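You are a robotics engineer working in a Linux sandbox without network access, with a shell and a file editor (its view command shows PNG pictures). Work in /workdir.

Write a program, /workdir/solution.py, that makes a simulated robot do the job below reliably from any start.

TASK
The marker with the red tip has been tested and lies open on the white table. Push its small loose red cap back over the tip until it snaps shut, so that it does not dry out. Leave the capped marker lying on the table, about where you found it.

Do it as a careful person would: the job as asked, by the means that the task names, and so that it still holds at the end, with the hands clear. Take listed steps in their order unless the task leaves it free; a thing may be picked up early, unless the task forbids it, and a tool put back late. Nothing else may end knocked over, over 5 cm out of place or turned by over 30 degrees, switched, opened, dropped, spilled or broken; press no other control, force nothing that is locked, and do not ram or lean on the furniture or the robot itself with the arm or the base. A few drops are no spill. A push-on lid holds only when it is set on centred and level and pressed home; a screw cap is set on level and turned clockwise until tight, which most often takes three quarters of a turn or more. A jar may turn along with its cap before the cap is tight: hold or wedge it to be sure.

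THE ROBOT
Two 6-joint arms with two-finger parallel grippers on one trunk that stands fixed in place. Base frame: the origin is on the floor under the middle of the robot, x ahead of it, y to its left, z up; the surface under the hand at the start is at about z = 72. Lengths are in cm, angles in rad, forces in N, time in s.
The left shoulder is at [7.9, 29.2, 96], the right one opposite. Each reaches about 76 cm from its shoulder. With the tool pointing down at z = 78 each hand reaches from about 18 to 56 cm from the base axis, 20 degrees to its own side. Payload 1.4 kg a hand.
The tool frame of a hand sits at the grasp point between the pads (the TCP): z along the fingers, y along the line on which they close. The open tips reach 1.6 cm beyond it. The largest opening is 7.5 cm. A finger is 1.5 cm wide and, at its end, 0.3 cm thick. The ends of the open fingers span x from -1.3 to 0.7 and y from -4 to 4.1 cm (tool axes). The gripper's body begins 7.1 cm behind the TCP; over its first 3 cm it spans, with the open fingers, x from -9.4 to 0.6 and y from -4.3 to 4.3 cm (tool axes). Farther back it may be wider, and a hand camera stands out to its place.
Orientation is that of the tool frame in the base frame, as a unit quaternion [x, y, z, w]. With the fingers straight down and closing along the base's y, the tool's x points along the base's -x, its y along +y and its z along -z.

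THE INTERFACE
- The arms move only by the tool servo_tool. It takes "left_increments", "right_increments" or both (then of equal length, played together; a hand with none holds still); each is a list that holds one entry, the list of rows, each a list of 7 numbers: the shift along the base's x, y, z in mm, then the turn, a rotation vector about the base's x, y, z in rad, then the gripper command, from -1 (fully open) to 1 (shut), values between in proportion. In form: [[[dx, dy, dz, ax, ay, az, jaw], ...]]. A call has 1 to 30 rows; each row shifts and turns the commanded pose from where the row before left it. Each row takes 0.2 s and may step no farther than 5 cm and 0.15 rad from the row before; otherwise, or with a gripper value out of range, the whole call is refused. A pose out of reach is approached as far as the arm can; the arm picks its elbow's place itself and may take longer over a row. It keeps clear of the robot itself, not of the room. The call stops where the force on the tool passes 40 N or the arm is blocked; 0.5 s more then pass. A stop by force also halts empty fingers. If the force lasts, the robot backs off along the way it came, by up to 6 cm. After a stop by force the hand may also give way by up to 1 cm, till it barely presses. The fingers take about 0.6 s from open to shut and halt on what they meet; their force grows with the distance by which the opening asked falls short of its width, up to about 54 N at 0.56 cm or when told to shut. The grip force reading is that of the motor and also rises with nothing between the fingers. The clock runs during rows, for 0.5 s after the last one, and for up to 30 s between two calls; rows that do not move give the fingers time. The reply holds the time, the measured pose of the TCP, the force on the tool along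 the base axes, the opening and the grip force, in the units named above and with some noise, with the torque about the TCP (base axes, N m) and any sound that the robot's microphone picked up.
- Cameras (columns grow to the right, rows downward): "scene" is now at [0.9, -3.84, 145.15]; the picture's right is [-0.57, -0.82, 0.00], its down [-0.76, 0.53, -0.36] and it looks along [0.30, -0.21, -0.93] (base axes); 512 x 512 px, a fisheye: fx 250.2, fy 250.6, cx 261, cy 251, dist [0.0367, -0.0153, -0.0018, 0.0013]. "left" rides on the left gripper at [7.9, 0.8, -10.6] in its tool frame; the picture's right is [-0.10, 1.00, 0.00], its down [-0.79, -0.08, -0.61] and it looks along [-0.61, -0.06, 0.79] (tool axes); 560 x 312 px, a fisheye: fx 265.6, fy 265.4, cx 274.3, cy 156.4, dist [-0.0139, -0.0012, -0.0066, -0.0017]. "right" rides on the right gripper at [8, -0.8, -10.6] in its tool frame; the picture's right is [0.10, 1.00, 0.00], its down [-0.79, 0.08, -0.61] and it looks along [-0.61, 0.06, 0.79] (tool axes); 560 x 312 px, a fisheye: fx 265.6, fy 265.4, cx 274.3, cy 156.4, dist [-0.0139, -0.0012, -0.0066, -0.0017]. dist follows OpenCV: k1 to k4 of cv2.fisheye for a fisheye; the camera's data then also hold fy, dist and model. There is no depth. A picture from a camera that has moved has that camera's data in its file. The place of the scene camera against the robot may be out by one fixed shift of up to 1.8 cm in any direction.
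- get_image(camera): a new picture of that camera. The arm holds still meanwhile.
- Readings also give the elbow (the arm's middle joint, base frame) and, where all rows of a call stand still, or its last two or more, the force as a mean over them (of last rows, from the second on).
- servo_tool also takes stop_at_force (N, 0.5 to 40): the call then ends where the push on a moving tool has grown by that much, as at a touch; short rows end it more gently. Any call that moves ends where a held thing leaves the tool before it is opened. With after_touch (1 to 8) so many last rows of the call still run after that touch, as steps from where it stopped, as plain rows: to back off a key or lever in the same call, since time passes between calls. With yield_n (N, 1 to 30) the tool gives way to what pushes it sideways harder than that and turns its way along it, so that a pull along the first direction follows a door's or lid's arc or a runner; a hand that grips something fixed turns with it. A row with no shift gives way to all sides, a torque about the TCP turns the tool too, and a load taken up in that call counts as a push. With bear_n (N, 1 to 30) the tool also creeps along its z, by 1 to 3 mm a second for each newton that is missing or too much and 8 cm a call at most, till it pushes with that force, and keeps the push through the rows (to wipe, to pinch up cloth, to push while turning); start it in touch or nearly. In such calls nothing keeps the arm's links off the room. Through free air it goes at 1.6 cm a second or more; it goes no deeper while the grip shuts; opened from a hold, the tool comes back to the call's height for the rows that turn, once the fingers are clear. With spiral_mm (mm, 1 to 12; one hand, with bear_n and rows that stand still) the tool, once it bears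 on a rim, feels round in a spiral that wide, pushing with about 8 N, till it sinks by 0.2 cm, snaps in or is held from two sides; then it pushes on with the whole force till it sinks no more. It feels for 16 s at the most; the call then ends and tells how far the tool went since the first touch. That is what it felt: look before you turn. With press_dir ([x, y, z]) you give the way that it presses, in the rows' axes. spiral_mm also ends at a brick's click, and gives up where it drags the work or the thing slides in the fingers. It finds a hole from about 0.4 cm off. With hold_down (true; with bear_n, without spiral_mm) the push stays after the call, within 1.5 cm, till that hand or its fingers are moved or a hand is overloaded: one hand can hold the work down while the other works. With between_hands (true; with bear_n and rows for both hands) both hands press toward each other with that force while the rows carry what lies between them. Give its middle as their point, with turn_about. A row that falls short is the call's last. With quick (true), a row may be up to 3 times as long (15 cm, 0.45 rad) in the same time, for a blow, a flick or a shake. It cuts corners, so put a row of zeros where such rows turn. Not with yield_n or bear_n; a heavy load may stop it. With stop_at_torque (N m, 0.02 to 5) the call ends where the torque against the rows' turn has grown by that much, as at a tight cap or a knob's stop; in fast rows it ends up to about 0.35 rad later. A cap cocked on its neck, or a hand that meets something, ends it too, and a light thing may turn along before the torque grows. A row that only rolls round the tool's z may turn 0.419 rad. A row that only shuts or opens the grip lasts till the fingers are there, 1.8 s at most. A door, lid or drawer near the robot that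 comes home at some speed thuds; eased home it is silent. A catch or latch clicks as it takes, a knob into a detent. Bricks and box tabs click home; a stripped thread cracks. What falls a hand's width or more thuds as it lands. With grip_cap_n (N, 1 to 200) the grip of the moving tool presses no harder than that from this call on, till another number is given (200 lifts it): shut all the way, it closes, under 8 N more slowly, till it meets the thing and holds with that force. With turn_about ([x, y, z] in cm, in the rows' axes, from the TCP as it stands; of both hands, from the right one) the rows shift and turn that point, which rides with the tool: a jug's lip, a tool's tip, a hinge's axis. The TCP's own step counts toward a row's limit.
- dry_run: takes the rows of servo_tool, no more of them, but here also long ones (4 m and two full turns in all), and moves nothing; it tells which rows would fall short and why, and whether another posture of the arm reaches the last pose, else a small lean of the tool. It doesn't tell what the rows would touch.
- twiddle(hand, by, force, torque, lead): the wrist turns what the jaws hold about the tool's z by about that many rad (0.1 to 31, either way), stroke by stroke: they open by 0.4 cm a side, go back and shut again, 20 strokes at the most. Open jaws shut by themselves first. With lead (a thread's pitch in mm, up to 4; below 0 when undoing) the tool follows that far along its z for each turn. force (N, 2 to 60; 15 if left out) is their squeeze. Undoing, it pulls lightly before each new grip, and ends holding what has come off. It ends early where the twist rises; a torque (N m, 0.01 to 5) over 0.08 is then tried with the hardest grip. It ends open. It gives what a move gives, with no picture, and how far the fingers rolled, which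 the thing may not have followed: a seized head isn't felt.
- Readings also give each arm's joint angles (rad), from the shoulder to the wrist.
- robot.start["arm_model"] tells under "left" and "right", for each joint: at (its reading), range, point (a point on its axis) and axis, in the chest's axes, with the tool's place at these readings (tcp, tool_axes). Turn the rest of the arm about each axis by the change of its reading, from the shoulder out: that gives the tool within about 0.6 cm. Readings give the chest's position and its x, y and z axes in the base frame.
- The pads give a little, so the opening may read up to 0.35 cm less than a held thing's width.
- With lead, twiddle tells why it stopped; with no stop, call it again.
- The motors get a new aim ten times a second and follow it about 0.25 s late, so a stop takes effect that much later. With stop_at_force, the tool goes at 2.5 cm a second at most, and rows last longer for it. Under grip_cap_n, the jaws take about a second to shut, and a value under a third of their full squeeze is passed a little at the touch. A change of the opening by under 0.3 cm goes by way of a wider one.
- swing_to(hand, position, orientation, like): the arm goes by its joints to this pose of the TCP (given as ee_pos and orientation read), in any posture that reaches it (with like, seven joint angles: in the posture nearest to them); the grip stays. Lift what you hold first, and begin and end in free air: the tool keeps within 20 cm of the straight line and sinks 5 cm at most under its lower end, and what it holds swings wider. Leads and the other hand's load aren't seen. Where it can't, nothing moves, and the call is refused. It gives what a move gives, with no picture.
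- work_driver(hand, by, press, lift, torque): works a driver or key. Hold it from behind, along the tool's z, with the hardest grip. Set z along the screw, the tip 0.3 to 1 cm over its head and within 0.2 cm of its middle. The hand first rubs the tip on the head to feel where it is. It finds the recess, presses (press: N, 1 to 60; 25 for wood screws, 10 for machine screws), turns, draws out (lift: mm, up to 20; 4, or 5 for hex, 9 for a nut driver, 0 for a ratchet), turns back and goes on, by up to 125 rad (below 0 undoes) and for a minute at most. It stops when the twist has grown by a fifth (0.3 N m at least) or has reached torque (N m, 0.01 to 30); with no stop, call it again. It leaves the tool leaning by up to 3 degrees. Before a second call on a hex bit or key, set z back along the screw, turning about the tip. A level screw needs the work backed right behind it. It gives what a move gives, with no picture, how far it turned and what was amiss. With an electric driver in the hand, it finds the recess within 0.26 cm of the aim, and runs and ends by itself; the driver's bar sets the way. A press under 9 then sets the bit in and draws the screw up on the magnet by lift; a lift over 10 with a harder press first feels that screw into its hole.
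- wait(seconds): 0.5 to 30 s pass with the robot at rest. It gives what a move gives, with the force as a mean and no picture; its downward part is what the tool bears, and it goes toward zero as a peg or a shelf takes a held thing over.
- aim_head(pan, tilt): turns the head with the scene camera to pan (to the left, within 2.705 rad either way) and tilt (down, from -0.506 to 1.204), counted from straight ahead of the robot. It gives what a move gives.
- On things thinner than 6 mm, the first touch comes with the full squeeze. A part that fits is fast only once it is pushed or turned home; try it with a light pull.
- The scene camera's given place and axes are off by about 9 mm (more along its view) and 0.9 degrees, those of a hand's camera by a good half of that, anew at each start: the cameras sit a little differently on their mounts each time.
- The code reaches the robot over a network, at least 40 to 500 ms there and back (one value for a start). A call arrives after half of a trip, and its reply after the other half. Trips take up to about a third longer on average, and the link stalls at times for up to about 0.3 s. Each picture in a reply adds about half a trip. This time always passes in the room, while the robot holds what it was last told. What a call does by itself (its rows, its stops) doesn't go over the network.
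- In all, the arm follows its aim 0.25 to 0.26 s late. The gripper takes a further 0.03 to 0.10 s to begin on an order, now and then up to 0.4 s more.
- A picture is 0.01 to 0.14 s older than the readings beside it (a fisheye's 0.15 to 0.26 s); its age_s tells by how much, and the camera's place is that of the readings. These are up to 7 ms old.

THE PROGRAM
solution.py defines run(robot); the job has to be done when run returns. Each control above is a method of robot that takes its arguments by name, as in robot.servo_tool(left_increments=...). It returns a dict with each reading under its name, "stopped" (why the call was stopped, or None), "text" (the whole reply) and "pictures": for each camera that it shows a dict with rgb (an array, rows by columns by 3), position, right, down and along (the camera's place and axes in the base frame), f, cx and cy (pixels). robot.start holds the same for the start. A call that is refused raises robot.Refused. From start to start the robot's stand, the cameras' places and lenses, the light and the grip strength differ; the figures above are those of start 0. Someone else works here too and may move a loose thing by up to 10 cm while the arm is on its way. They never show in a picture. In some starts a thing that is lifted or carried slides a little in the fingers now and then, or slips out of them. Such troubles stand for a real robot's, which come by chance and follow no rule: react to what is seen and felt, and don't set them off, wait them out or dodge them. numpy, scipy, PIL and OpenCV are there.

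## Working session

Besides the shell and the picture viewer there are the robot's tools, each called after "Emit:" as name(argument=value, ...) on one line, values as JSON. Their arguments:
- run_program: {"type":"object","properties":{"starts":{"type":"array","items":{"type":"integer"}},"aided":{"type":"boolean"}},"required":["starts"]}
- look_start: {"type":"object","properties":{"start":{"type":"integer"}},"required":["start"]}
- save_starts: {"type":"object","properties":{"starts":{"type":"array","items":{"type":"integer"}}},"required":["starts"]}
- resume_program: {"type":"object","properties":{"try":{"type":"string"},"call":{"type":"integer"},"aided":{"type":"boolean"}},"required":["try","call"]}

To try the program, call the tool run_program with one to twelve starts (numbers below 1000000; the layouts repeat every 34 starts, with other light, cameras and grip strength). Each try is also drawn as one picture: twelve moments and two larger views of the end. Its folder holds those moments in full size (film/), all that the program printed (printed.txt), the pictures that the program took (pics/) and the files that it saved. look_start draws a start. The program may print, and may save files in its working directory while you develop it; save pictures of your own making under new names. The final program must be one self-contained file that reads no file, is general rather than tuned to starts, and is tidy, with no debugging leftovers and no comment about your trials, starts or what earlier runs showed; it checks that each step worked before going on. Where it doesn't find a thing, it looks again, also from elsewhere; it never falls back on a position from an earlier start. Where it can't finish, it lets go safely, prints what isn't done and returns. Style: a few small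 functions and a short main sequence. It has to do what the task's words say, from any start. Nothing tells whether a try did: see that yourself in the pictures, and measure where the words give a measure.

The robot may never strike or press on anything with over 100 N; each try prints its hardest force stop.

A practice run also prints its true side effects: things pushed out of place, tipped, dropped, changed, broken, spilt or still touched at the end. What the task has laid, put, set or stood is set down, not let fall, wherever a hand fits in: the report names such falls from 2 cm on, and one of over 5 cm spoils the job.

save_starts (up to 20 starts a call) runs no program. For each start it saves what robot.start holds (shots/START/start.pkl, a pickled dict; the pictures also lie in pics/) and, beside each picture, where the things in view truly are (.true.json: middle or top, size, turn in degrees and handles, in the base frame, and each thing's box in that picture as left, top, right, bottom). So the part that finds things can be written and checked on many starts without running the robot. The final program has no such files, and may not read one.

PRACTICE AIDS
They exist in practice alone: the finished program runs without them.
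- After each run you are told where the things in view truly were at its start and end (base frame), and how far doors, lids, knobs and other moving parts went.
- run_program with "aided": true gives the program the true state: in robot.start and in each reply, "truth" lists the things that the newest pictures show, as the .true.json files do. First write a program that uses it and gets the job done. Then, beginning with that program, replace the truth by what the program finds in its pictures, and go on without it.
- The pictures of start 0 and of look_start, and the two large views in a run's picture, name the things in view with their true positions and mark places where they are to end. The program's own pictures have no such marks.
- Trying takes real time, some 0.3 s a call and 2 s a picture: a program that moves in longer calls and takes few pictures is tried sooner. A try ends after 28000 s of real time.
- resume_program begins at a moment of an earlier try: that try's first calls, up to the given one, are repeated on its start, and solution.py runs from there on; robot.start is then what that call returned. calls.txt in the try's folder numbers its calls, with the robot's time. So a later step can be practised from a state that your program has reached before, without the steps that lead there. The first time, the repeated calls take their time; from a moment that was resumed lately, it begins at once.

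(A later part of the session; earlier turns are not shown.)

Emit:
run_program(starts=[1], aided=true)

```text
start 1: the program ran to its end; ended at 15 s after 16 calls; force stops 0; side effects: none; picture: runs/003_start1/film.png
truly, at the start (base frame, cm): marker middle [36.4, -10.0, 72.8], turned -90.0 degrees; refill pot cap middle [45.5, -27.5, 77.2], turned -2.0 degrees; ink refill pot middle [45.5, -27.5, 74.8], turned -2.0 degrees; refill pot cap middle [46.0, -35.5, 77.2], turned -16.0 degrees; ink refill pot middle [46.0, -35.5, 74.8], turned -16.0 degrees; marker cap middle [43.0, 4.0, 73.7], turned -90.0 degrees; refill pot cap middle [45.0, -43.5, 77.2], turned -32.0 degrees; ink refill pot middle [45.0, -43.5, 74.8], turned -32.0 degrees; ruler middle [43.8, 24.0, 72.1], turned -88.0 degrees
truly, at the end (base frame, cm): marker middle [36.4, -10.0, 72.8], turned -90.0 degrees; ruler middle [43.8, 24.0, 72.1], turned -88.0 degrees; marker cap middle [43.0, 4.0, 73.7], turned -90.0 degrees; refill pot cap middle [45.5, -27.5, 77.2], turned -2.0 degrees; ink refill pot middle [45.5, -27.5, 74.8], turned -2.0 degrees; refill pot cap middle [46.0, -35.5, 77.2], turned -16.0 degrees; ink refill pot middle [46.0, -35.5, 74.8], turned -16.0 degrees; paper strip middle [68.1, 22.6, 72.4], its own corners [[53.2, 27.2, 72.0], [53.3, 17.9, 73.8], [83.0, 18.2, 73.3], [82.9, 27.6, 72.0]], 100% lying open; marker cap middle [49.1, 51.8, 73.2], turned 2.0 degrees; refill pot cap middle [45.0, -43.5, 77.2], turned -32.0 degrees; ink refill pot middle [45.0, -43.5, 74.8], turned -32.0 degrees; tray of untested markers middle [47.5, 57.0, 72.7], turned -90.0 degrees
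.4, 0.3], 'yaw': -88.0, 'tilt': 0, 'foot_top_z': [72.0, 72.3]}
clock: 1.2
left_ee_pos: [30.96, 12.62, 100.45]
left_orientation: [0.002, 1.0, 0.001, 0.003]
left_contact_force: [-0.6, -0.8, -0.2]
left_moment: [0.03, -0.01, 0.0]
left_grip_width: 7.5
left_grip_force: 0.0
left_joint angles: [0.538, 0.267, 0.0, 1.422, 1.447, 1.576, 0.534]
left_elbow: [13.7, 25.4, 121.51]
right_ee_pos: [38.72, -18.41, 91.07]
right_orientation: [0.0, 1.0, 0.004, 0.001]
right_contact_force: [0.9, -0.8, -0.4]
right_moment: [0.01, 0.02, -0.01]
right_grip_width: 7.5
right_grip_force: 0.1
right_joint angles: [0.298, 0.471, 0.0, 1.517, 1.15, 1.564, 0.3]
right_elbow: [19.32, -25.91, 119.49]
chest position: [-0.01, -0.01, 96.01]
chest axes: [[1.0, 0.0, 0.0], [0.0, 1.0, 0.0], [0.0, 0.0, 1.0]]
head pan, tilt: [0.0, 1.0] []
left to [43.   4.  85.7] err [0.24 0.22 0.53] [-0.1 -0.6 -0.2] F [0.1, 0.4, 0.3] w 7.5 None [] 3.3
clock: 3.3
left_ee_pos: [43.24, 4.22, 86.23]
left_orientation: [0.002, 1.0, -0.001, 0.005]
left_contact_force: [0.1, 0.4, 0.3]
left_moment: [0.01, -0.02, -0.01]
left_grip_width: 7.5
left_grip_force: 0.0
left_joint angles: [0.555, 0.953, 0.0, 0.897, 1.281, 1.574, 0.552]
left_elbow: [25.98, 17.59, 111.3]
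right_ee_pos: [38.73, -18.42, 91.07]
right_orientation: [0.001, 1.0, 0.004, 0.001]
right_contact_force: [-1.3, 0.2, -0.3]
right_moment: [-0.01, -0.03, -0.01]
right_grip_width: 7.5
right_grip_force: 0.0
right_joint angles: [0.298, 0.471, 0.0, 1.517, 1.15, 1.564, 0.3]
right_elbow: [19.32, -25.91, 119.49]
left joints allow a turn about the tool's z of: [2.618, -1.396]
chest position: [-0.01, -0.01, 96.01]
chest axes: [[1.0, 0.0, 0.0], [0.0, 1.0, 0.0], [0.0, 0.0, 1.0]]
head pan, tilt: [0.0, 1.0]
left to [43.   4.  85.7] err [ 0.17 -0.02  0.31] [-0.5 -0.6  0.3] F [-2.4, 2.7, 1.6] w 7.5 None [] 4.2
left to [47.   4.  80.7] err [-0.37 -0.39 -0.28] [0.2 0.2 0. ] F [-10.4, 6.4, -0.1] w 7.5 None [] 5.7
left to [43.   4.  78.7] err [ 0.1   0.35 -0.86] [ 0.8  1.3 -0.2] F [10.9, -5.7, -0.9] w 7.5 None [] 7.1
left to [43.  24.  88.7] err [-0.24 -0.34 -0.35] [0.2 0.3 0.3] F [1.7, -0.4, -1.6] w 7.5 None [] 9.6
right to [ 36.4 -10.   84.8] err [0.23 0.21 0.45] [ 0.5 -0.6  0.1] F [0.4, -1.8, 2.9] w 7.5 None [] 11.1
right to [ 42.4 -10.   78.8] err [-0.23  0.01 -0.06] [-0.2  0.3  0. ] F [-8.2, -4.5, 1.0] w 7.5 None [] 12.6
right to [ 36.4 -10.   76.8] err [-0.08 -0.14 -0.74] [-0.3  0.7 -0.1] F [5.4, 2.8, -1.0] w 7.5 None [] 14.1
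taken dict_keys(['stopped', 'text', 'taken', 'truth', 'pictures'])
```

```bash
cd /workdir; ls -R runs/003_start1; cat runs/003_start1/calls.txt; cat > mont.py <<'E'
import sys,glob,numpy as np,cv2
out=sys.argv[1]; sc=float(sys.argv[2]); cols=int(sys.argv[3]); fs=sys.argv[4:]
ims=[]
for f in fs:
    im=cv2.imread(f); im=cv2.resize(im,None,fx=sc,fy=sc,interpolation=cv2.INTER_CUBIC)
    cv2.putText(im,'/'.join(f.split('/')[-3::2]),(5,18),0,0.55,(0,255,255),1); ims.append(im)
H=max(i.shape[0] for i in ims);W=max(i.shape[1] for i in ims)
ims=[cv2.copyMakeBorder(i,0,H-i.shape[0],0,W-i.shape[1],0) for i in ims]
while len(ims)%cols: ims.append(ims[0]*0)
cv2.imwrite(out,np.vstack([np.hstack(ims[r:r+cols]) for r in range(0,len(ims),cols)]))
E
python3 mont.py pics/m.png 1.7 2 runs/003_start1/pics/*left.png runs/003_start1/pics/*right.png
```

```text
runs/003_start1:
calls.txt
film
film.png
pics
printed.txt
solution.py

runs/003_start1/film:
00_0s.png
01_0s.png
02_6s.png
03_6s.png
04_6s.png
05_11s.png
06_11s.png
07_15s.png
08_15s.png
09_15s.png
10_15s.png
11_15s.png

runs/003_start1/pics:
000_left.json
000_left.png
000_right.json
000_right.png
000_scene.json
000_scene.png
004_left.json
004_left.png
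007_left.json
007_left.png
009_left.json
009_left.png
013_right.json
013_right.png
015_right.json
015_right.png
017_right.json
017_right.png
018_scene.json
018_scene.png
1 1.2 s aim_head
2 3.3 s servo_tool
3 4.2 s servo_tool
4 4.4 s get_image
5 5.7 s servo_tool
6 5.9 s get_image
7 7.1 s servo_tool
8 7.2 s get_image
9 9.6 s servo_tool
10 11.1 s servo_tool
11 11.2 s get_image
12 12.6 s servo_tool
13 12.8 s get_image
14 14.1 s servo_tool
15 14.3 s get_image
16 14.6 s get_image
```

View /workdir/pics/m.png

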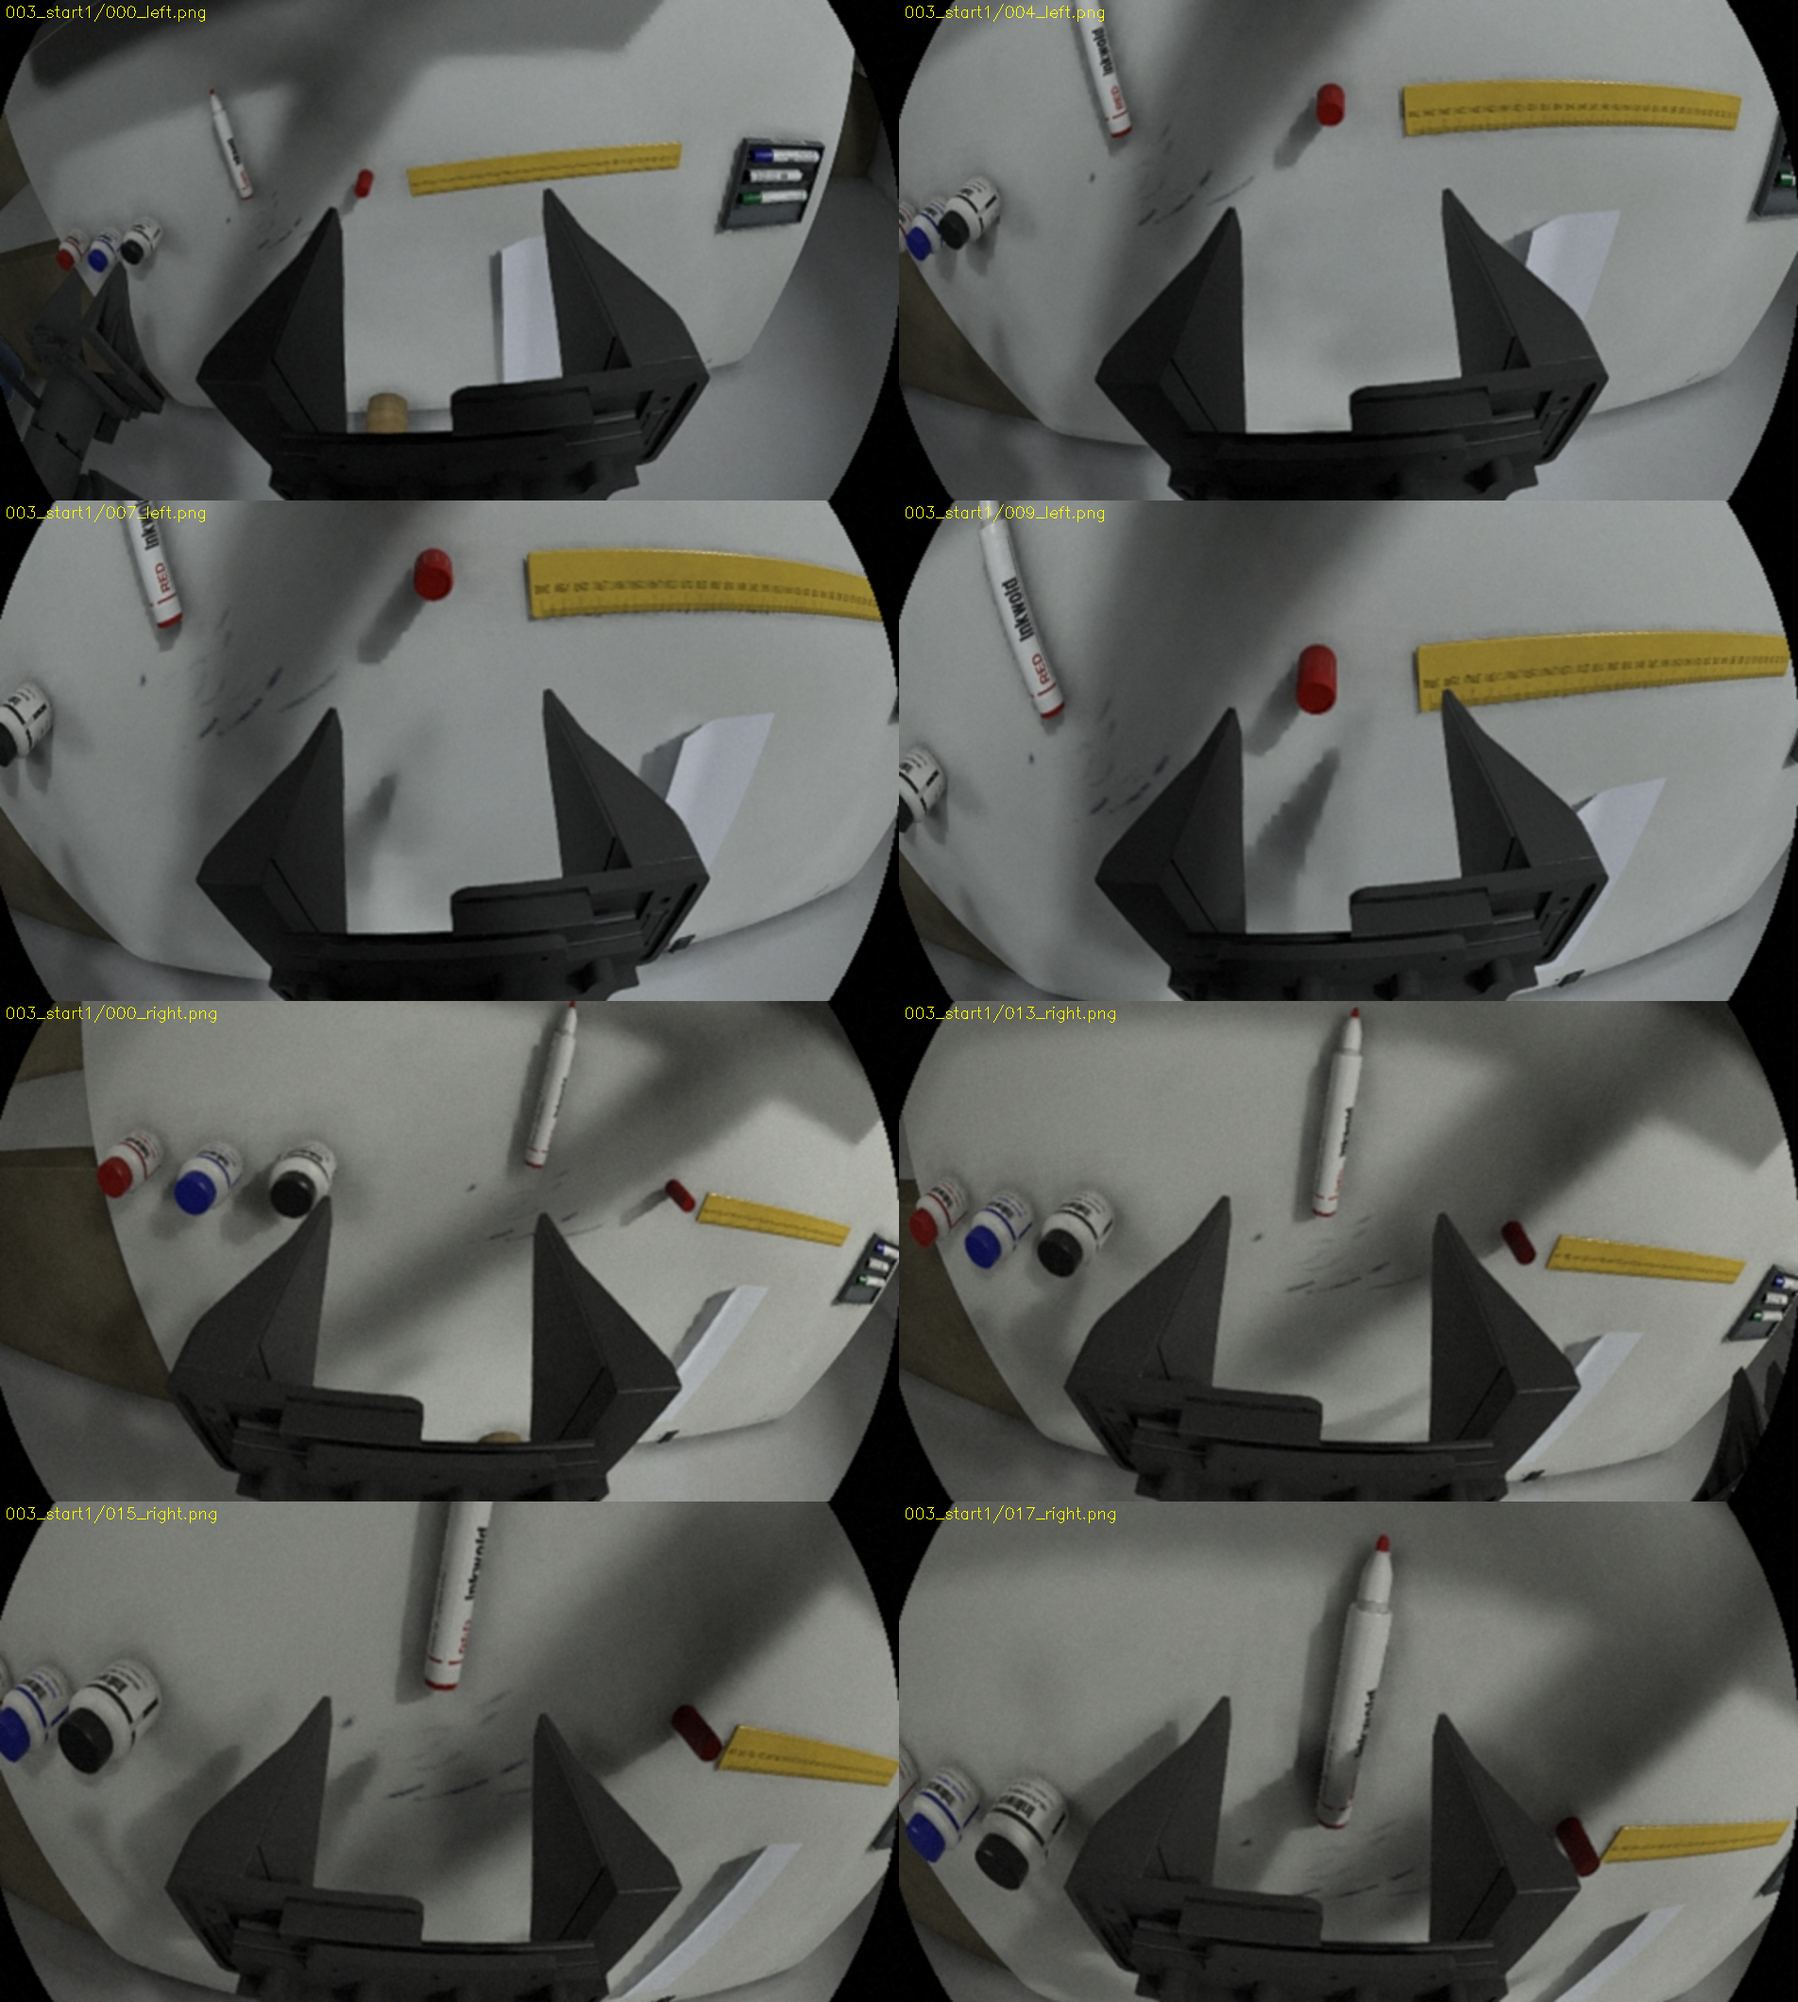

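```bash
cd /workdir; python3 -c "
import cv2,numpy as np
d='runs/003_start1/pics/'
a=cv2.imread(d+'009_left.png')[70:150,220:300]; b=cv2.imread(d+'007_left.png')[10:90,230:310]; c=cv2.imread(d+'017_right.png')[10:90,255:335]
o=np.hstack([cv2.resize(x,None,fx=8,fy=8,interpolation=cv2.INTER_CUBIC) for x in (a,b,c)])
cv2.imwrite('pics/m.png',np.clip(o*1.5,0,255).astype(np.uint8))
"
```

```text
(no output)
```

View /workdir/pics/m.png

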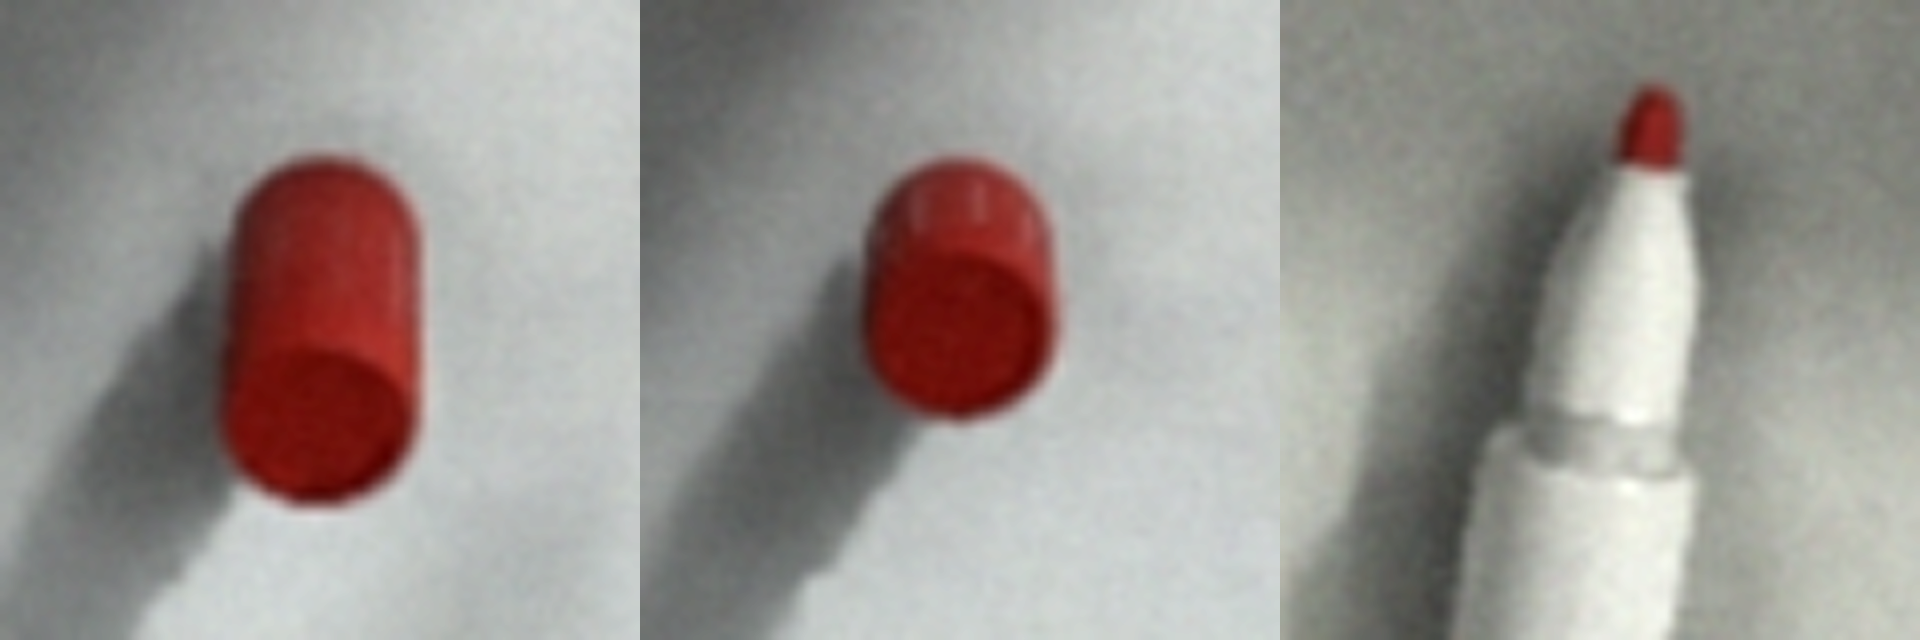

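View /workdir/runs/003_start1/film.png

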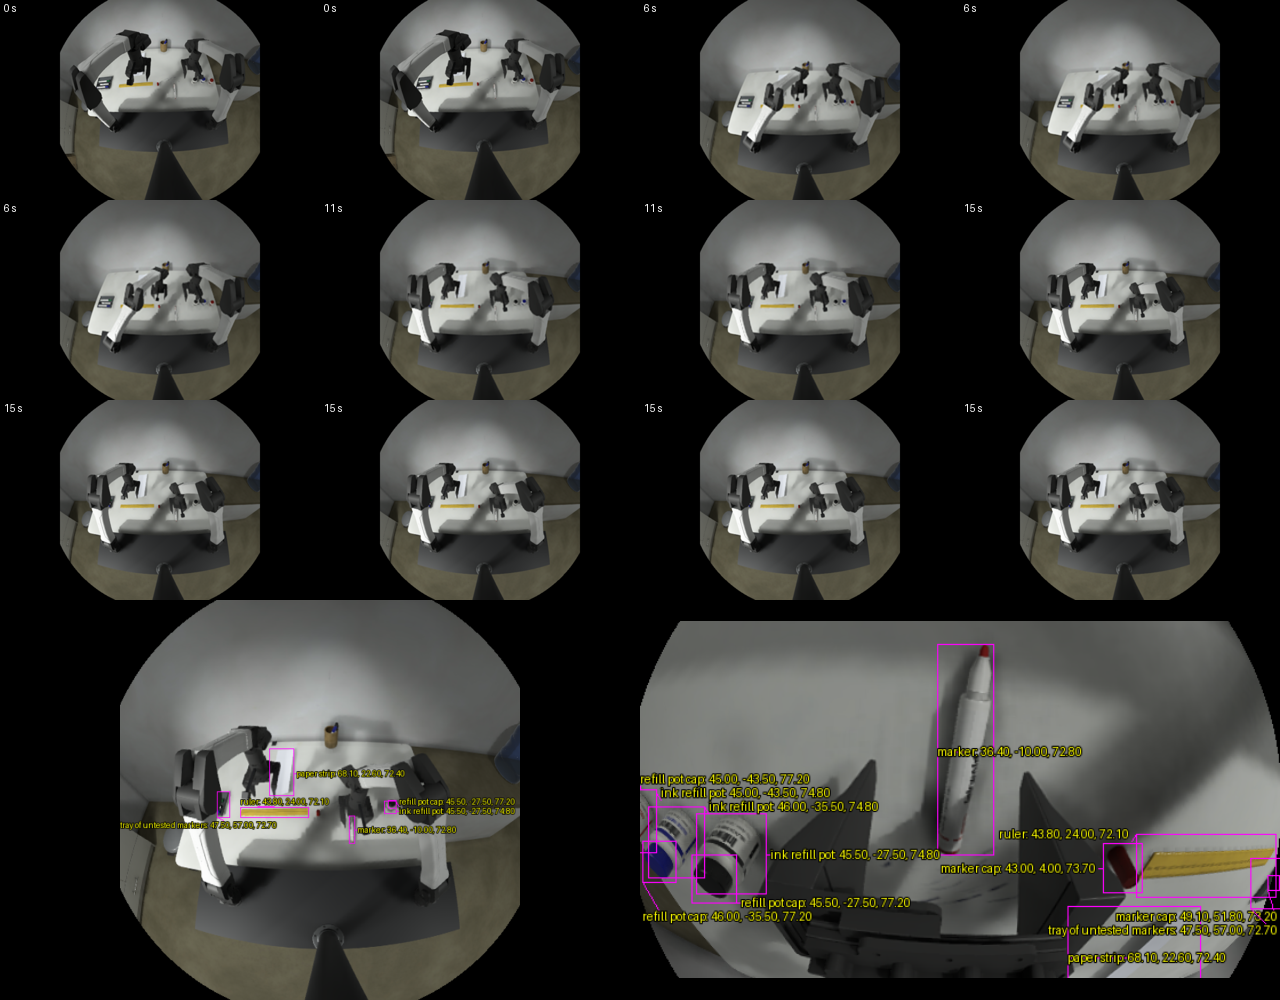

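```bash
cd /workdir; cat > lib0.py <<'E'
import numpy as np, cv2, pickle
from scipy.spatial.transform import Rotation as Rot
np.set_printoptions(precision=2,suppress=True,linewidth=200)
DOWN=np.array([[-1.,0,0],[0,1,0],[0,0,-1]])
def rv(ax,deg): return Rot.from_rotvec(np.array(ax,float)/np.linalg.norm(ax)*np.radians(deg)).as_matrix()
class Arms:
    def __init__(s,robot):
        s.r=robot; s.last=robot.start; s.jaw={'left':-1,'right':-1}; s.log=[robot.start]
        s.cmd={h:s.pose(h) for h in s.jaw}
    def pose(s,h):
        return np.array(s.last[h+'_ee_pos']),Rot.from_quat(s.last[h+'_orientation']).as_matrix()
    def rows(s,h,rows,**kw):
        s.last=s.r.servo_tool(**{h+'_increments':[[list(map(float,x)) for x in rows]]},**kw)
        s.log.append(dict(s.last))
        return s.last
    def pic(s,c):
        r=s.r.get_image(camera=c); r=dict(r); r['state']=s.last; s.log.append(r)
        if 'truth' in r:
            print('   truth',[(t['name'],t['centre'],t['yaw'],t['tilt']) for t in r['truth'] if t['name']=='marker' or (t['name']=='marker cap' and t['centre'][1]<35)])
        return r
    def save(s): pickle.dump(s.log,open('log.pkl','wb'))
    def move(s,h,p,R=None,jaw=None,step=3.0,still=0,**kw):
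        p0,R0=s.cmd[h]
        if R is None:R=R0
        if p is None:p=p0
        p=np.array(p,float)
        if jaw is not None:s.jaw[h]=jaw
        d=np.array(p)-p0; a=Rot.from_matrix(R@R0.T).as_rotvec()
        n=int(max(1,np.ceil(np.linalg.norm(d)/step),np.ceil(np.linalg.norm(a)/0.13)))
        r=s.rows(h,[[*(d*10/n),*(a/n),s.jaw[h]]]*n+[[0]*6+[s.jaw[h]]]*still,**kw)
        s.cmd[h]=(p,R)
        p1,R1=s.pose(h)
        print(h,'to',p,'err',p1-p,Rot.from_matrix(R1@R.T).as_rotvec(degrees=True),'F',r[h+'_contact_force'],'w',r[h+'_grip_width'],r[h+'_grip_force'],r['stopped'],r['clock'])
        ex=[l for l in r['text'].split('\n') if not l.startswith(('left_','right_','clock','chest','head','left joints','right joints'))]
        if ex: print('     ',ex)
        return r
E
cat lib0.py > solution.py; cat >> solution.py <<'E'
def run(robot):
    A=Arms(robot)
    for t in robot.start['truth']:
        if t['name']=='marker':m=np.array(t['centre'])
        if t['name']=='marker cap' and t['tilt']==0:c=np.array(t['centre'])
    p=c+[0,0,12]
    A.move('left',p,DOWN)
    A.move('left',p,DOWN,still=4)
    A.move('left',p,DOWN,still=4)
    for ax in range(3):
        for d in [1]*6+[-1]*8:
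            p=p+np.eye(3)[ax]*0.1*d
            A.move('left',p)
            print('      at',A.pose('left')[0])
    A.move('left',c+[7,0,4],DOWN)
    A.pic('left')
    A.move('left',c+[0,0,6],DOWN,jaw=-0.2)
    A.pic('left')
    A.move('left',c+[0,0,2.0],DOWN,step=1)
    A.pic('left')
    A.move('left',None,jaw=1,still=3)
    A.pic('left')
    A.move('left',c+[0,0,12],DOWN)
    A.pic('left')
    RL=np.array([[-1,0,0],[0,0,-1],[0,-1,0]],float).T
    print(np.linalg.det(RL))
    A.move('left',[38,4,84],RL)
    print(A.last['text'])
    A.pic('left')
    A.move('right',[38,-10,84],rv([0,0,1],-90)@DOWN)
    print(A.last['text'])
    A.pic('right')
    A.move('right',[38,-8,82],rv([1,0,0],40)@rv([0,0,1],-90)@DOWN)
    A.pic('right')
    A.pic('left')
    A.pic('scene')
    A.save()
E
```

```text
(no output)
```

Emit:
run_program(starts=[1], aided=true)

```text
start 1: the program ran to its end; ended at 61 s after 63 calls; force stops 0; side effects: none; picture: runs/004_start1/film.png
truly, at the start (base frame, cm): marker middle [36.4, -10.0, 72.8], turned -90.0 degrees; refill pot cap middle [45.5, -27.5, 77.2], turned -2.0 degrees; ink refill pot middle [45.5, -27.5, 74.8], turned -2.0 degrees; refill pot cap middle [46.0, -35.5, 77.2], turned -16.0 degrees; ink refill pot middle [46.0, -35.5, 74.8], turned -16.0 degrees; marker cap middle [43.0, 4.0, 73.7], turned -90.0 degrees; refill pot cap middle [45.0, -43.5, 77.2], turned -32.0 degrees; ink refill pot middle [45.0, -43.5, 74.8], turned -32.0 degrees; ruler middle [43.8, 24.0, 72.1], turned -88.0 degrees
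truly, at the end (base frame, cm): marker middle [36.4, -10.0, 72.8], turned -90.0 degrees; marker cap middle [43.0, 4.0, 73.7], turned -90.0 degrees; refill pot cap middle [45.5, -27.5, 77.2], turned -2.0 degrees; ink refill pot middle [45.5, -27.5, 74.8], turned -2.0 degrees; ruler middle [43.8, 24.0, 72.1], turned -88.0 degrees; refill pot cap middle [46.0, -35.5, 77.2], turned -16.0 degrees; ink refill pot middle [46.0, -35.5, 74.8], turned -16.0 degrees; refill pot cap middle [45.0, -43.5, 77.2], turned -32.0 degrees; ink refill pot middle [45.0, -43.5, 74.8], turned -32.0 degrees; paper strip middle [68.1, 22.6, 72.4], its own corners [[53.2, 27.2, 72.0], [53.3, 17.9, 73.8], [83.0, 18.2, 73.3], [82.9, 27.6, 72.0]], 100% lying open
, 4.0, 73.7], -90.0, 0), ('marker cap', [84.6, -3.5, 84.6], -44.0, 18)]
1.0
left to [38.  4. 84.] err [-2.   -0.18  2.7 ] [ 1.13 -0.49  0.16] F [-1.3, -0.3, 2.0] w 0.0 37.8 None 54.2
clock: 54.2
left_ee_pos: [36.0, 3.82, 86.7]
left_orientation: [0.002, 0.714, -0.7, 0.004]
left_contact_force: [-1.3, -0.3, 2.0]
left_moment: [0.03, 0.04, 0.06]
left_grip_width: 0.0
left_grip_force: 37.8
left_joint angles: [0.271, 0.908, 0.0, 2.255, -1.518, 0.274, 1.491]
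left_elbow: [28.0, 23.91, 112.21]
right_ee_pos: [38.71, -18.4, 91.07]
right_orientation: [0.0, 1.0, 0.004, 0.001]
right_contact_force: [0.9, -0.3, 0.1]
right_moment: [-0.01, 0.04, 0.0]
right_grip_width: 7.5
right_grip_force: 0.0
right_joint angles: [0.298, 0.469, 0.0, 1.517, 1.15, 1.564, 0.3]
right_elbow: [19.32, -25.91, 119.49]
left joints allow a turn about the tool's z of: [0.0, 0.0]
chest position: [-0.01, -0.01, 96.01]
chest axes: [[1.0, 0.0, 0.0], [0.0, 1.0, 0.0], [0.0, 0.0, 1.0]]
head pan, tilt: [-0.023, 1.201]
   truth [('marker', [36.4, -10.0, 72.8], -90.0, 90), ('marker cap', [43.0, 4.0, 73.7], -90.0, 0)]
right to [ 38. -10.  84.] err [ 0.06 -0.08 -0.22] [-0.    0.49 -0.16] F [-2.3, -1.1, -0.5] w 7.5 0.1 None 58.0
clock: 58.0
left_ee_pos: [36.01, 3.82, 86.69]
left_orientation: [0.002, 0.714, -0.7, 0.004]
left_contact_force: [-0.6, -0.6, 3.0]
left_moment: [-0.01, 0.04, 0.05]
left_grip_width: 0.0
left_grip_force: 37.7
left_joint angles: [0.271, 0.908, 0.0, 2.255, -1.518, 0.274, 1.491]
left_elbow: [28.0, 23.91, 112.21]
right_ee_pos: [38.06, -10.08, 83.78]
right_orientation: [0.708, 0.706, -0.003, -0.003]
right_contact_force: [-2.3, -1.1, -0.5]
right_moment: [0.06, -0.03, 0.04]
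right_grip_width: 7.5
right_grip_force: 0.1
right_joint angles: [0.449, 0.452, 0.0, 1.852, 0.845, 1.567, 2.021]
right_elbow: [18.2, -24.1, 119.68]
right joints allow a turn about the tool's z of: [0.0, -4.189]
chest position: [-0.01, -0.01, 96.01]
chest axes: [[1.0, 0.0, 0.0], [0.0, 1.0, 0.0], [0.0, 0.0, 1.0]]
head pan, tilt: [-0.023, 1.201]
   truth [('marker', [36.4, -10.0, 72.8], -90.0, 90), ('marker cap', [43.0, 4.0, 73.7], -90.0, 0)]
right to [38. -8. 82.] err [0.23 0.11 0.38] [-0.31 -0.36  0.04] F [-0.9, 0.9, 2.4] w 7.5 0.0 None 60.1
   truth [('marker', [36.4, -10.0, 72.8], -90.0, 90), ('marker cap', [43.0, 4.0, 73.7], -90.0, 0)]
   truth [('marker', [36.4, -10.0, 72.8], -90.0, 90), ('marker cap', [43.0, 4.0, 73.7], -90.0, 0)]
   truth [('marker', [36.4, -10.0, 72.8], -90.0, 90), ('marker cap', [43.0, 4.0, 73.7], -90.0, 0)]
```

```bash
cd /workdir; head -110 runs/004_start1/printed.txt | cut -c1-220; python3 mont.py pics/m.png 1.2 3 runs/004_start1/pics/0[1-9]*.png
```

```text
left to [43.   4.  85.7] err [0.21 0.14 0.5 ] [-0.23 -0.69 -0.23] F [-10.2, 7.6, -2.0] w 7.5 0.0 None 2.0
left to [43.   4.  85.7] err [0.23 0.14 0.51] [-0.23 -0.69 -0.23] F [-6.3, 4.4, -0.7] w 7.5 0.0 None 3.7
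left to [43.   4.  85.7] err [0.23 0.13 0.5 ] [-0.23 -0.69 -0.23] F [-6.6, 4.2, -0.7] w 7.5 0.0 None 5.4
left to [43.1  4.  85.7] err [0.17 0.12 0.49] [-0.11 -0.57 -0.23] F [-6.4, 4.8, -0.5] w 7.5 0.0 None 6.2
      at [43.27  4.12 86.19]
left to [43.2  4.  85.7] err [0.1  0.07 0.43] [-0.11 -0.57 -0.23] F [-5.4, 4.4, -0.7] w 7.5 0.1 None 7.1
      at [43.3   4.07 86.13]
left to [43.3  4.  85.7] err [0.04 0.07 0.39] [-0.11 -0.57 -0.23] F [-6.4, 5.3, -0.2] w 7.5 0.0 None 8.0
      at [43.34  4.07 86.09]
left to [43.4  4.  85.7] err [0.08 0.03 0.48] [-0.11 -0.57 -0.11] F [-8.0, 4.1, -1.6] w 7.5 0.0 None 8.9
      at [43.48  4.03 86.18]
left to [43.5  4.  85.7] err [-0.02  0.01  0.49] [-0.11 -0.57 -0.11] F [-5.9, 2.9, -0.5] w 7.5 0.0 None 9.8
      at [43.48  4.01 86.19]
left to [43.6  4.  85.7] err [0.03 0.03 0.34] [-0.11 -0.57 -0.11] F [-6.5, 3.2, -0.5] w 7.5 0.0 None 10.6
      at [43.63  4.03 86.04]
left to [43.5  4.  85.7] err [0.1  0.   0.22] [ 0.   -0.57 -0.11] F [1.6, -0.8, 2.0] w 7.5 0.0 None 11.5
      at [43.6   4.   85.92]
left to [43.4  4.  85.7] err [0.19 0.   0.21] [ 0.   -0.57 -0.11] F [2.2, -0.4, 0.7] w 7.5 0.0 None 12.4
      at [43.59  4.   85.91]
left to [43.3  4.  85.7] err [ 0.06  0.1  -0.11] [ 0.23  0.   -0.11] F [9.0, -5.6, 0.6] w 7.5 0.0 None 13.3
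      at [43.36  4.1  85.59]
left to [43.2  4.  85.7] err [ 0.    0.2  -0.43] [ 0.46  0.34 -0.11] F [5.1, -3.8, -0.4] w 7.5 0.1 None 14.2
      at [43.2   4.2  85.27]
left to [43.1  4.  85.7] err [ 0.09  0.17 -0.45] [ 0.46  0.34 -0.23] F [3.6, -2.3, 1.0] w 7.5 0.1 None 15.0
      at [43.19  4.17 85.25]
left to [43.   4.  85.7] err [ 0.07  0.19 -0.51] [ 0.57  0.46 -0.23] F [6.2, -3.9, -0.1] w 7.5 0.2 None 15.9
      at [43.07  4.19 85.19]
left to [42.9  4.  85.7] err [ 0.03  0.28 -0.67] [ 0.69  0.69 -0.23] F [6.6, -3.1, 0.0] w 7.5 0.0 None 16.8
      at [42.93  4.28 85.03]
left to [42.8  4.  85.7] err [ 0.1   0.27 -0.65] [ 0.69  0.57 -0.11] F [7.0, -3.9, 0.2] w 7.5 0.1 None 17.7
      at [42.9   4.27 85.05]
left to [42.8  4.1 85.7] err [-0.06  0.27 -0.69] [ 0.69  0.69 -0.11] F [6.3, -3.4, 0.3] w 7.5 0.1 None 18.5
      at [42.74  4.37 85.01]
left to [42.8  4.2 85.7] err [-0.07  0.17 -0.71] [ 0.69  0.69 -0.23] F [12.5, -7.0, 0.2] w 7.5 0.0 None 19.4
      at [42.73  4.37 84.99]
left to [42.8  4.3 85.7] err [-0.07  0.17 -0.65] [ 0.69  0.69 -0.11] F [6.7, -4.3, 0.1] w 7.5 0.0 None 20.3
      at [42.73  4.47 85.05]
left to [42.8  4.4 85.7] err [-0.05  0.21 -0.79] [0.69 0.69 0.11] F [10.4, -7.3, 1.1] w 7.5 0.1 None 21.2
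      at [42.75  4.61 84.91]
left to [42.8  4.5 85.7] err [-0.13  0.11 -0.73] [0.69 0.69 0.  ] F [6.3, -3.5, 0.0] w 7.5 0.0 None 22.1
      at [42.67  4.61 84.97]
left to [42.8  4.6 85.7] err [-0.19  0.08 -0.72] [0.69 0.69 0.  ] F [5.7, -4.0, 0.1] w 7.5 0.0 None 22.9
      at [42.61  4.68 84.98]
left to [42.8  4.5 85.7] err [-0.22  0.16 -0.72] [0.69 0.69 0.  ] F [1.0, -0.5, -0.9] w 7.5 0.1 None 23.8
      at [42.58  4.66 84.98]
left to [42.8  4.4 85.7] err [-0.22  0.24 -0.71] [0.69 0.69 0.  ] F [1.1, -0.3, -1.9] w 7.5 0.1 None 24.7
      at [42.58  4.64 84.99]
left to [42.8  4.3 85.7] err [-0.22  0.29 -0.69] [ 0.69  0.57 -0.11] F [-1.3, 0.0, -1.8] w 7.5 0.1 None 25.6
      at [42.58  4.59 85.01]
left to [42.8  4.2 85.7] err [-0.11  0.22 -0.51] [ 0.46  0.34 -0.11] F [-1.8, 2.6, -1.6] w 7.5 0.1 None 26.4
      at [42.69  4.42 85.19]
left to [42.8  4.1 85.7] err [-0.02  0.24 -0.33] [ 0.34  0.11 -0.23] F [-2.3, 2.5, -0.6] w 7.5 0.0 None 27.3
      at [42.78  4.34 85.37]
left to [42.8  4.  85.7] err [-0.02  0.34 -0.32] [ 0.34  0.11 -0.11] F [-2.4, 3.0, -0.9] w 7.5 0.0 None 28.2
      at [42.78  4.34 85.38]
left to [42.8  3.9 85.7] err [ 0.01  0.26 -0.09] [ 0.23 -0.11 -0.11] F [-5.5, 3.5, -1.4] w 7.5 0.1 None 29.1
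      at [42.81  4.16 85.61]
left to [42.8  3.8 85.7] err [0.15 0.23 0.2 ] [ 0.   -0.46 -0.11] F [-9.8, 7.1, -0.9] w 7.5 0.1 None 30.0
      at [42.95  4.03 85.9 ]
left to [42.8  3.8 85.8] err [0.16 0.22 0.18] [ 0.   -0.46 -0.11] F [-4.1, 3.6, -0.9] w 7.5 0.1 None 30.8
      at [42.96  4.02 85.98]
left to [42.8  3.8 85.9] err [0.21 0.13 0.35] [-0.11 -0.57 -0.11] F [-7.5, 5.1, -1.9] w 7.5 0.1 None 31.7
      at [43.01  3.93 86.25]
left to [42.8  3.8 86. ] err [0.21 0.15 0.33] [-0.11 -0.46 -0.11] F [0.2, 0.8, 0.7] w 7.5 0.1 None 32.6
      at [43.01  3.95 86.33]
left to [42.8  3.8 86.1] err [0.15 0.17 0.25] [ 0.   -0.34 -0.11] F [-4.5, 3.4, -1.3] w 7.5 0.1 None 33.5
      at [42.95  3.97 86.35]
left to [42.8  3.8 86.2] err [0.18 0.18 0.25] [ 0.   -0.34 -0.11] F [-5.2, 2.7, -1.0] w 7.5 0.0 None 34.4
      at [42.98  3.98 86.45]
left to [42.8  3.8 86.3] err [0.17 0.2  0.29] [ 0.   -0.34 -0.11] F [-4.7, 4.3, 0.1] w 7.5 0.0 None 35.2
      at [42.97  4.   86.59]
left to [42.8  3.8 86.2] err [0.2  0.18 0.37] [-0.11 -0.46 -0.11] F [-4.3, 3.7, -1.1] w 7.5 0.0 None 36.1
      at [43.    3.98 86.57]
left to [42.8  3.8 86.1] err [0.24 0.15 0.45] [-0.23 -0.57 -0.11] F [3.1, -1.3, 1.2] w 7.5 0.1 None 37.0
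      at [43.04  3.95 86.55]
left to [42.8  3.8 86. ] err [0.2  0.11 0.52] [-0.11 -0.57 -0.11] F [-3.3, 2.2, 0.6] w 7.5 0.1 None 37.9
      at [43.    3.91 86.52]
left to [42.8  3.8 85.9] err [0.26 0.08 0.51] [-0.23 -0.69 -0.11] F [0.4, 0.7, 1.2] w 7.5 0.2 None 38.8
      at [43.06  3.88 86.41]
left to [42.8  3.8 85.8] err [0.18 0.1  0.42] [-0.11 -0.46 -0.11] F [2.0, 1.0, 2.0] w 7.5 0.0 None 39.6
      at [42.98  3.9  86.22]
left to [42.8  3.8 85.7] err [0.18 0.11 0.4 ] [-0.11 -0.46 -0.11] F [1.2, 0.0, 1.5] w 7.5 0.1 None 40.5
      at [42.98  3.91 86.1 ]
left to [42.8  3.8 85.6] err [0.2 0.1 0.4] [-0.11 -0.57 -0.11] F [1.4, -1.2, 1.1] w 7.5 0.0 None 41.4
      at [43.   3.9 86. ]
left to [42.8  3.8 85.5] err [0.14 0.16 0.28] [ 0.   -0.34 -0.11] F [3.4, -2.0, 1.2] w 7.5 0.1 None 42.3
      at [42.94  3.96 85.78]
left to [50.   4.  77.7] err [-2.37 -0.15  2.5 ] [ 0.23 -0.23  0.  ] F [-6.4, 2.6, 1.8] w 7.5 0.1 None 43.5
      ['left hand out of reach, approached as far as the arm can: row 3 (row 3: joint 4 at its end (1 is at the shoulder); short by 0.6 cm and 0.0 rad)']
   truth [('marker', [36.4, -10.0, 72.8], -90.0, 90), ('marker cap', [43.0, 4.0, 73.7], -90.0, 0), ('marker cap', [84.6, -3.5, 84.6], -44.0, 18)]
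left to [43.   4.  79.7] err [-2.19  0.22  1.74] [ 0.57  0.46 -0.11] F [7.3, -4.7, -1.1] w 4.5 0.1 None 45.1
   truth [('marker', [36.4, -10.0, 72.8], -90.0, 90), ('marker cap', [43.0, 4.0, 73.7], -90.0, 0), ('marker cap', [84.6, -3.5, 84.6], -44.0, 18)]
left to [43.   4.  75.7] err [-1.91  0.01  2.84] [-0.34 -0.69  0.  ] F [-0.4, 0.5, 1.6] w 4.5 0.0 None 46.8
   truth [('marker', [36.4, -10.0, 72.8], -90.0, 90), ('marker cap', [43.0, 4.0, 73.7], -90.0, 0), ('marker cap', [84.6, -3.5, 84.6], -44.0, 18)]
left to [43.   4.  75.7] err [-2.19  0.17  2.44] [-0.23 -0.34  0.  ] F [-2.6, 2.2, 0.9] w 0.0 37.3 None 49.0
   truth [('marker', [36.4, -10.0, 72.8], -90.0, 90), ('marker cap', [43.0, 4.0, 73.7], -90.0, 0), ('marker cap', [84.6, -3.5, 84.6], -44.0, 18)]
left to [43.   4.  85.7] err [-2.39  0.31  1.62] [0.57 0.8  0.  ] F [0.8, -0.3, -2.3] w 0.0 37.4 None 50.7
   truth [('marker', [36.4, -10.0, 72.8], -90.0, 90), ('marker cap', [43.0, 4.0, 73.7], -90.0, 0), ('marker cap', [84.6, -3.5, 84.6], -44.0, 18)]
1.0
left to [38.  4. 84.] err [-2.   -0.18  2.7 ] [ 1.13 -0.49  0.16] F [-1.3, -0.3, 2.0] w 0.0 37.8 None 54.2
clock: 54.2
left_ee_pos: [36.0, 3.82, 86.7]
left_orientation: [0.002, 0.714, -0.7, 0.004]
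left_contact_force: [-1.3, -0.3, 2.0]
left_moment: [0.03, 0.04, 0.06]
left_grip_width: 0.0
left_grip_force: 37.8
left_joint angles: [0.271, 0.908, 0.0, 2.255, -1.518, 0.274, 1.491]
left_elbow: [28.0, 23.91, 112.21]
right_ee_pos: [38.71, -18.4, 91.07]
```

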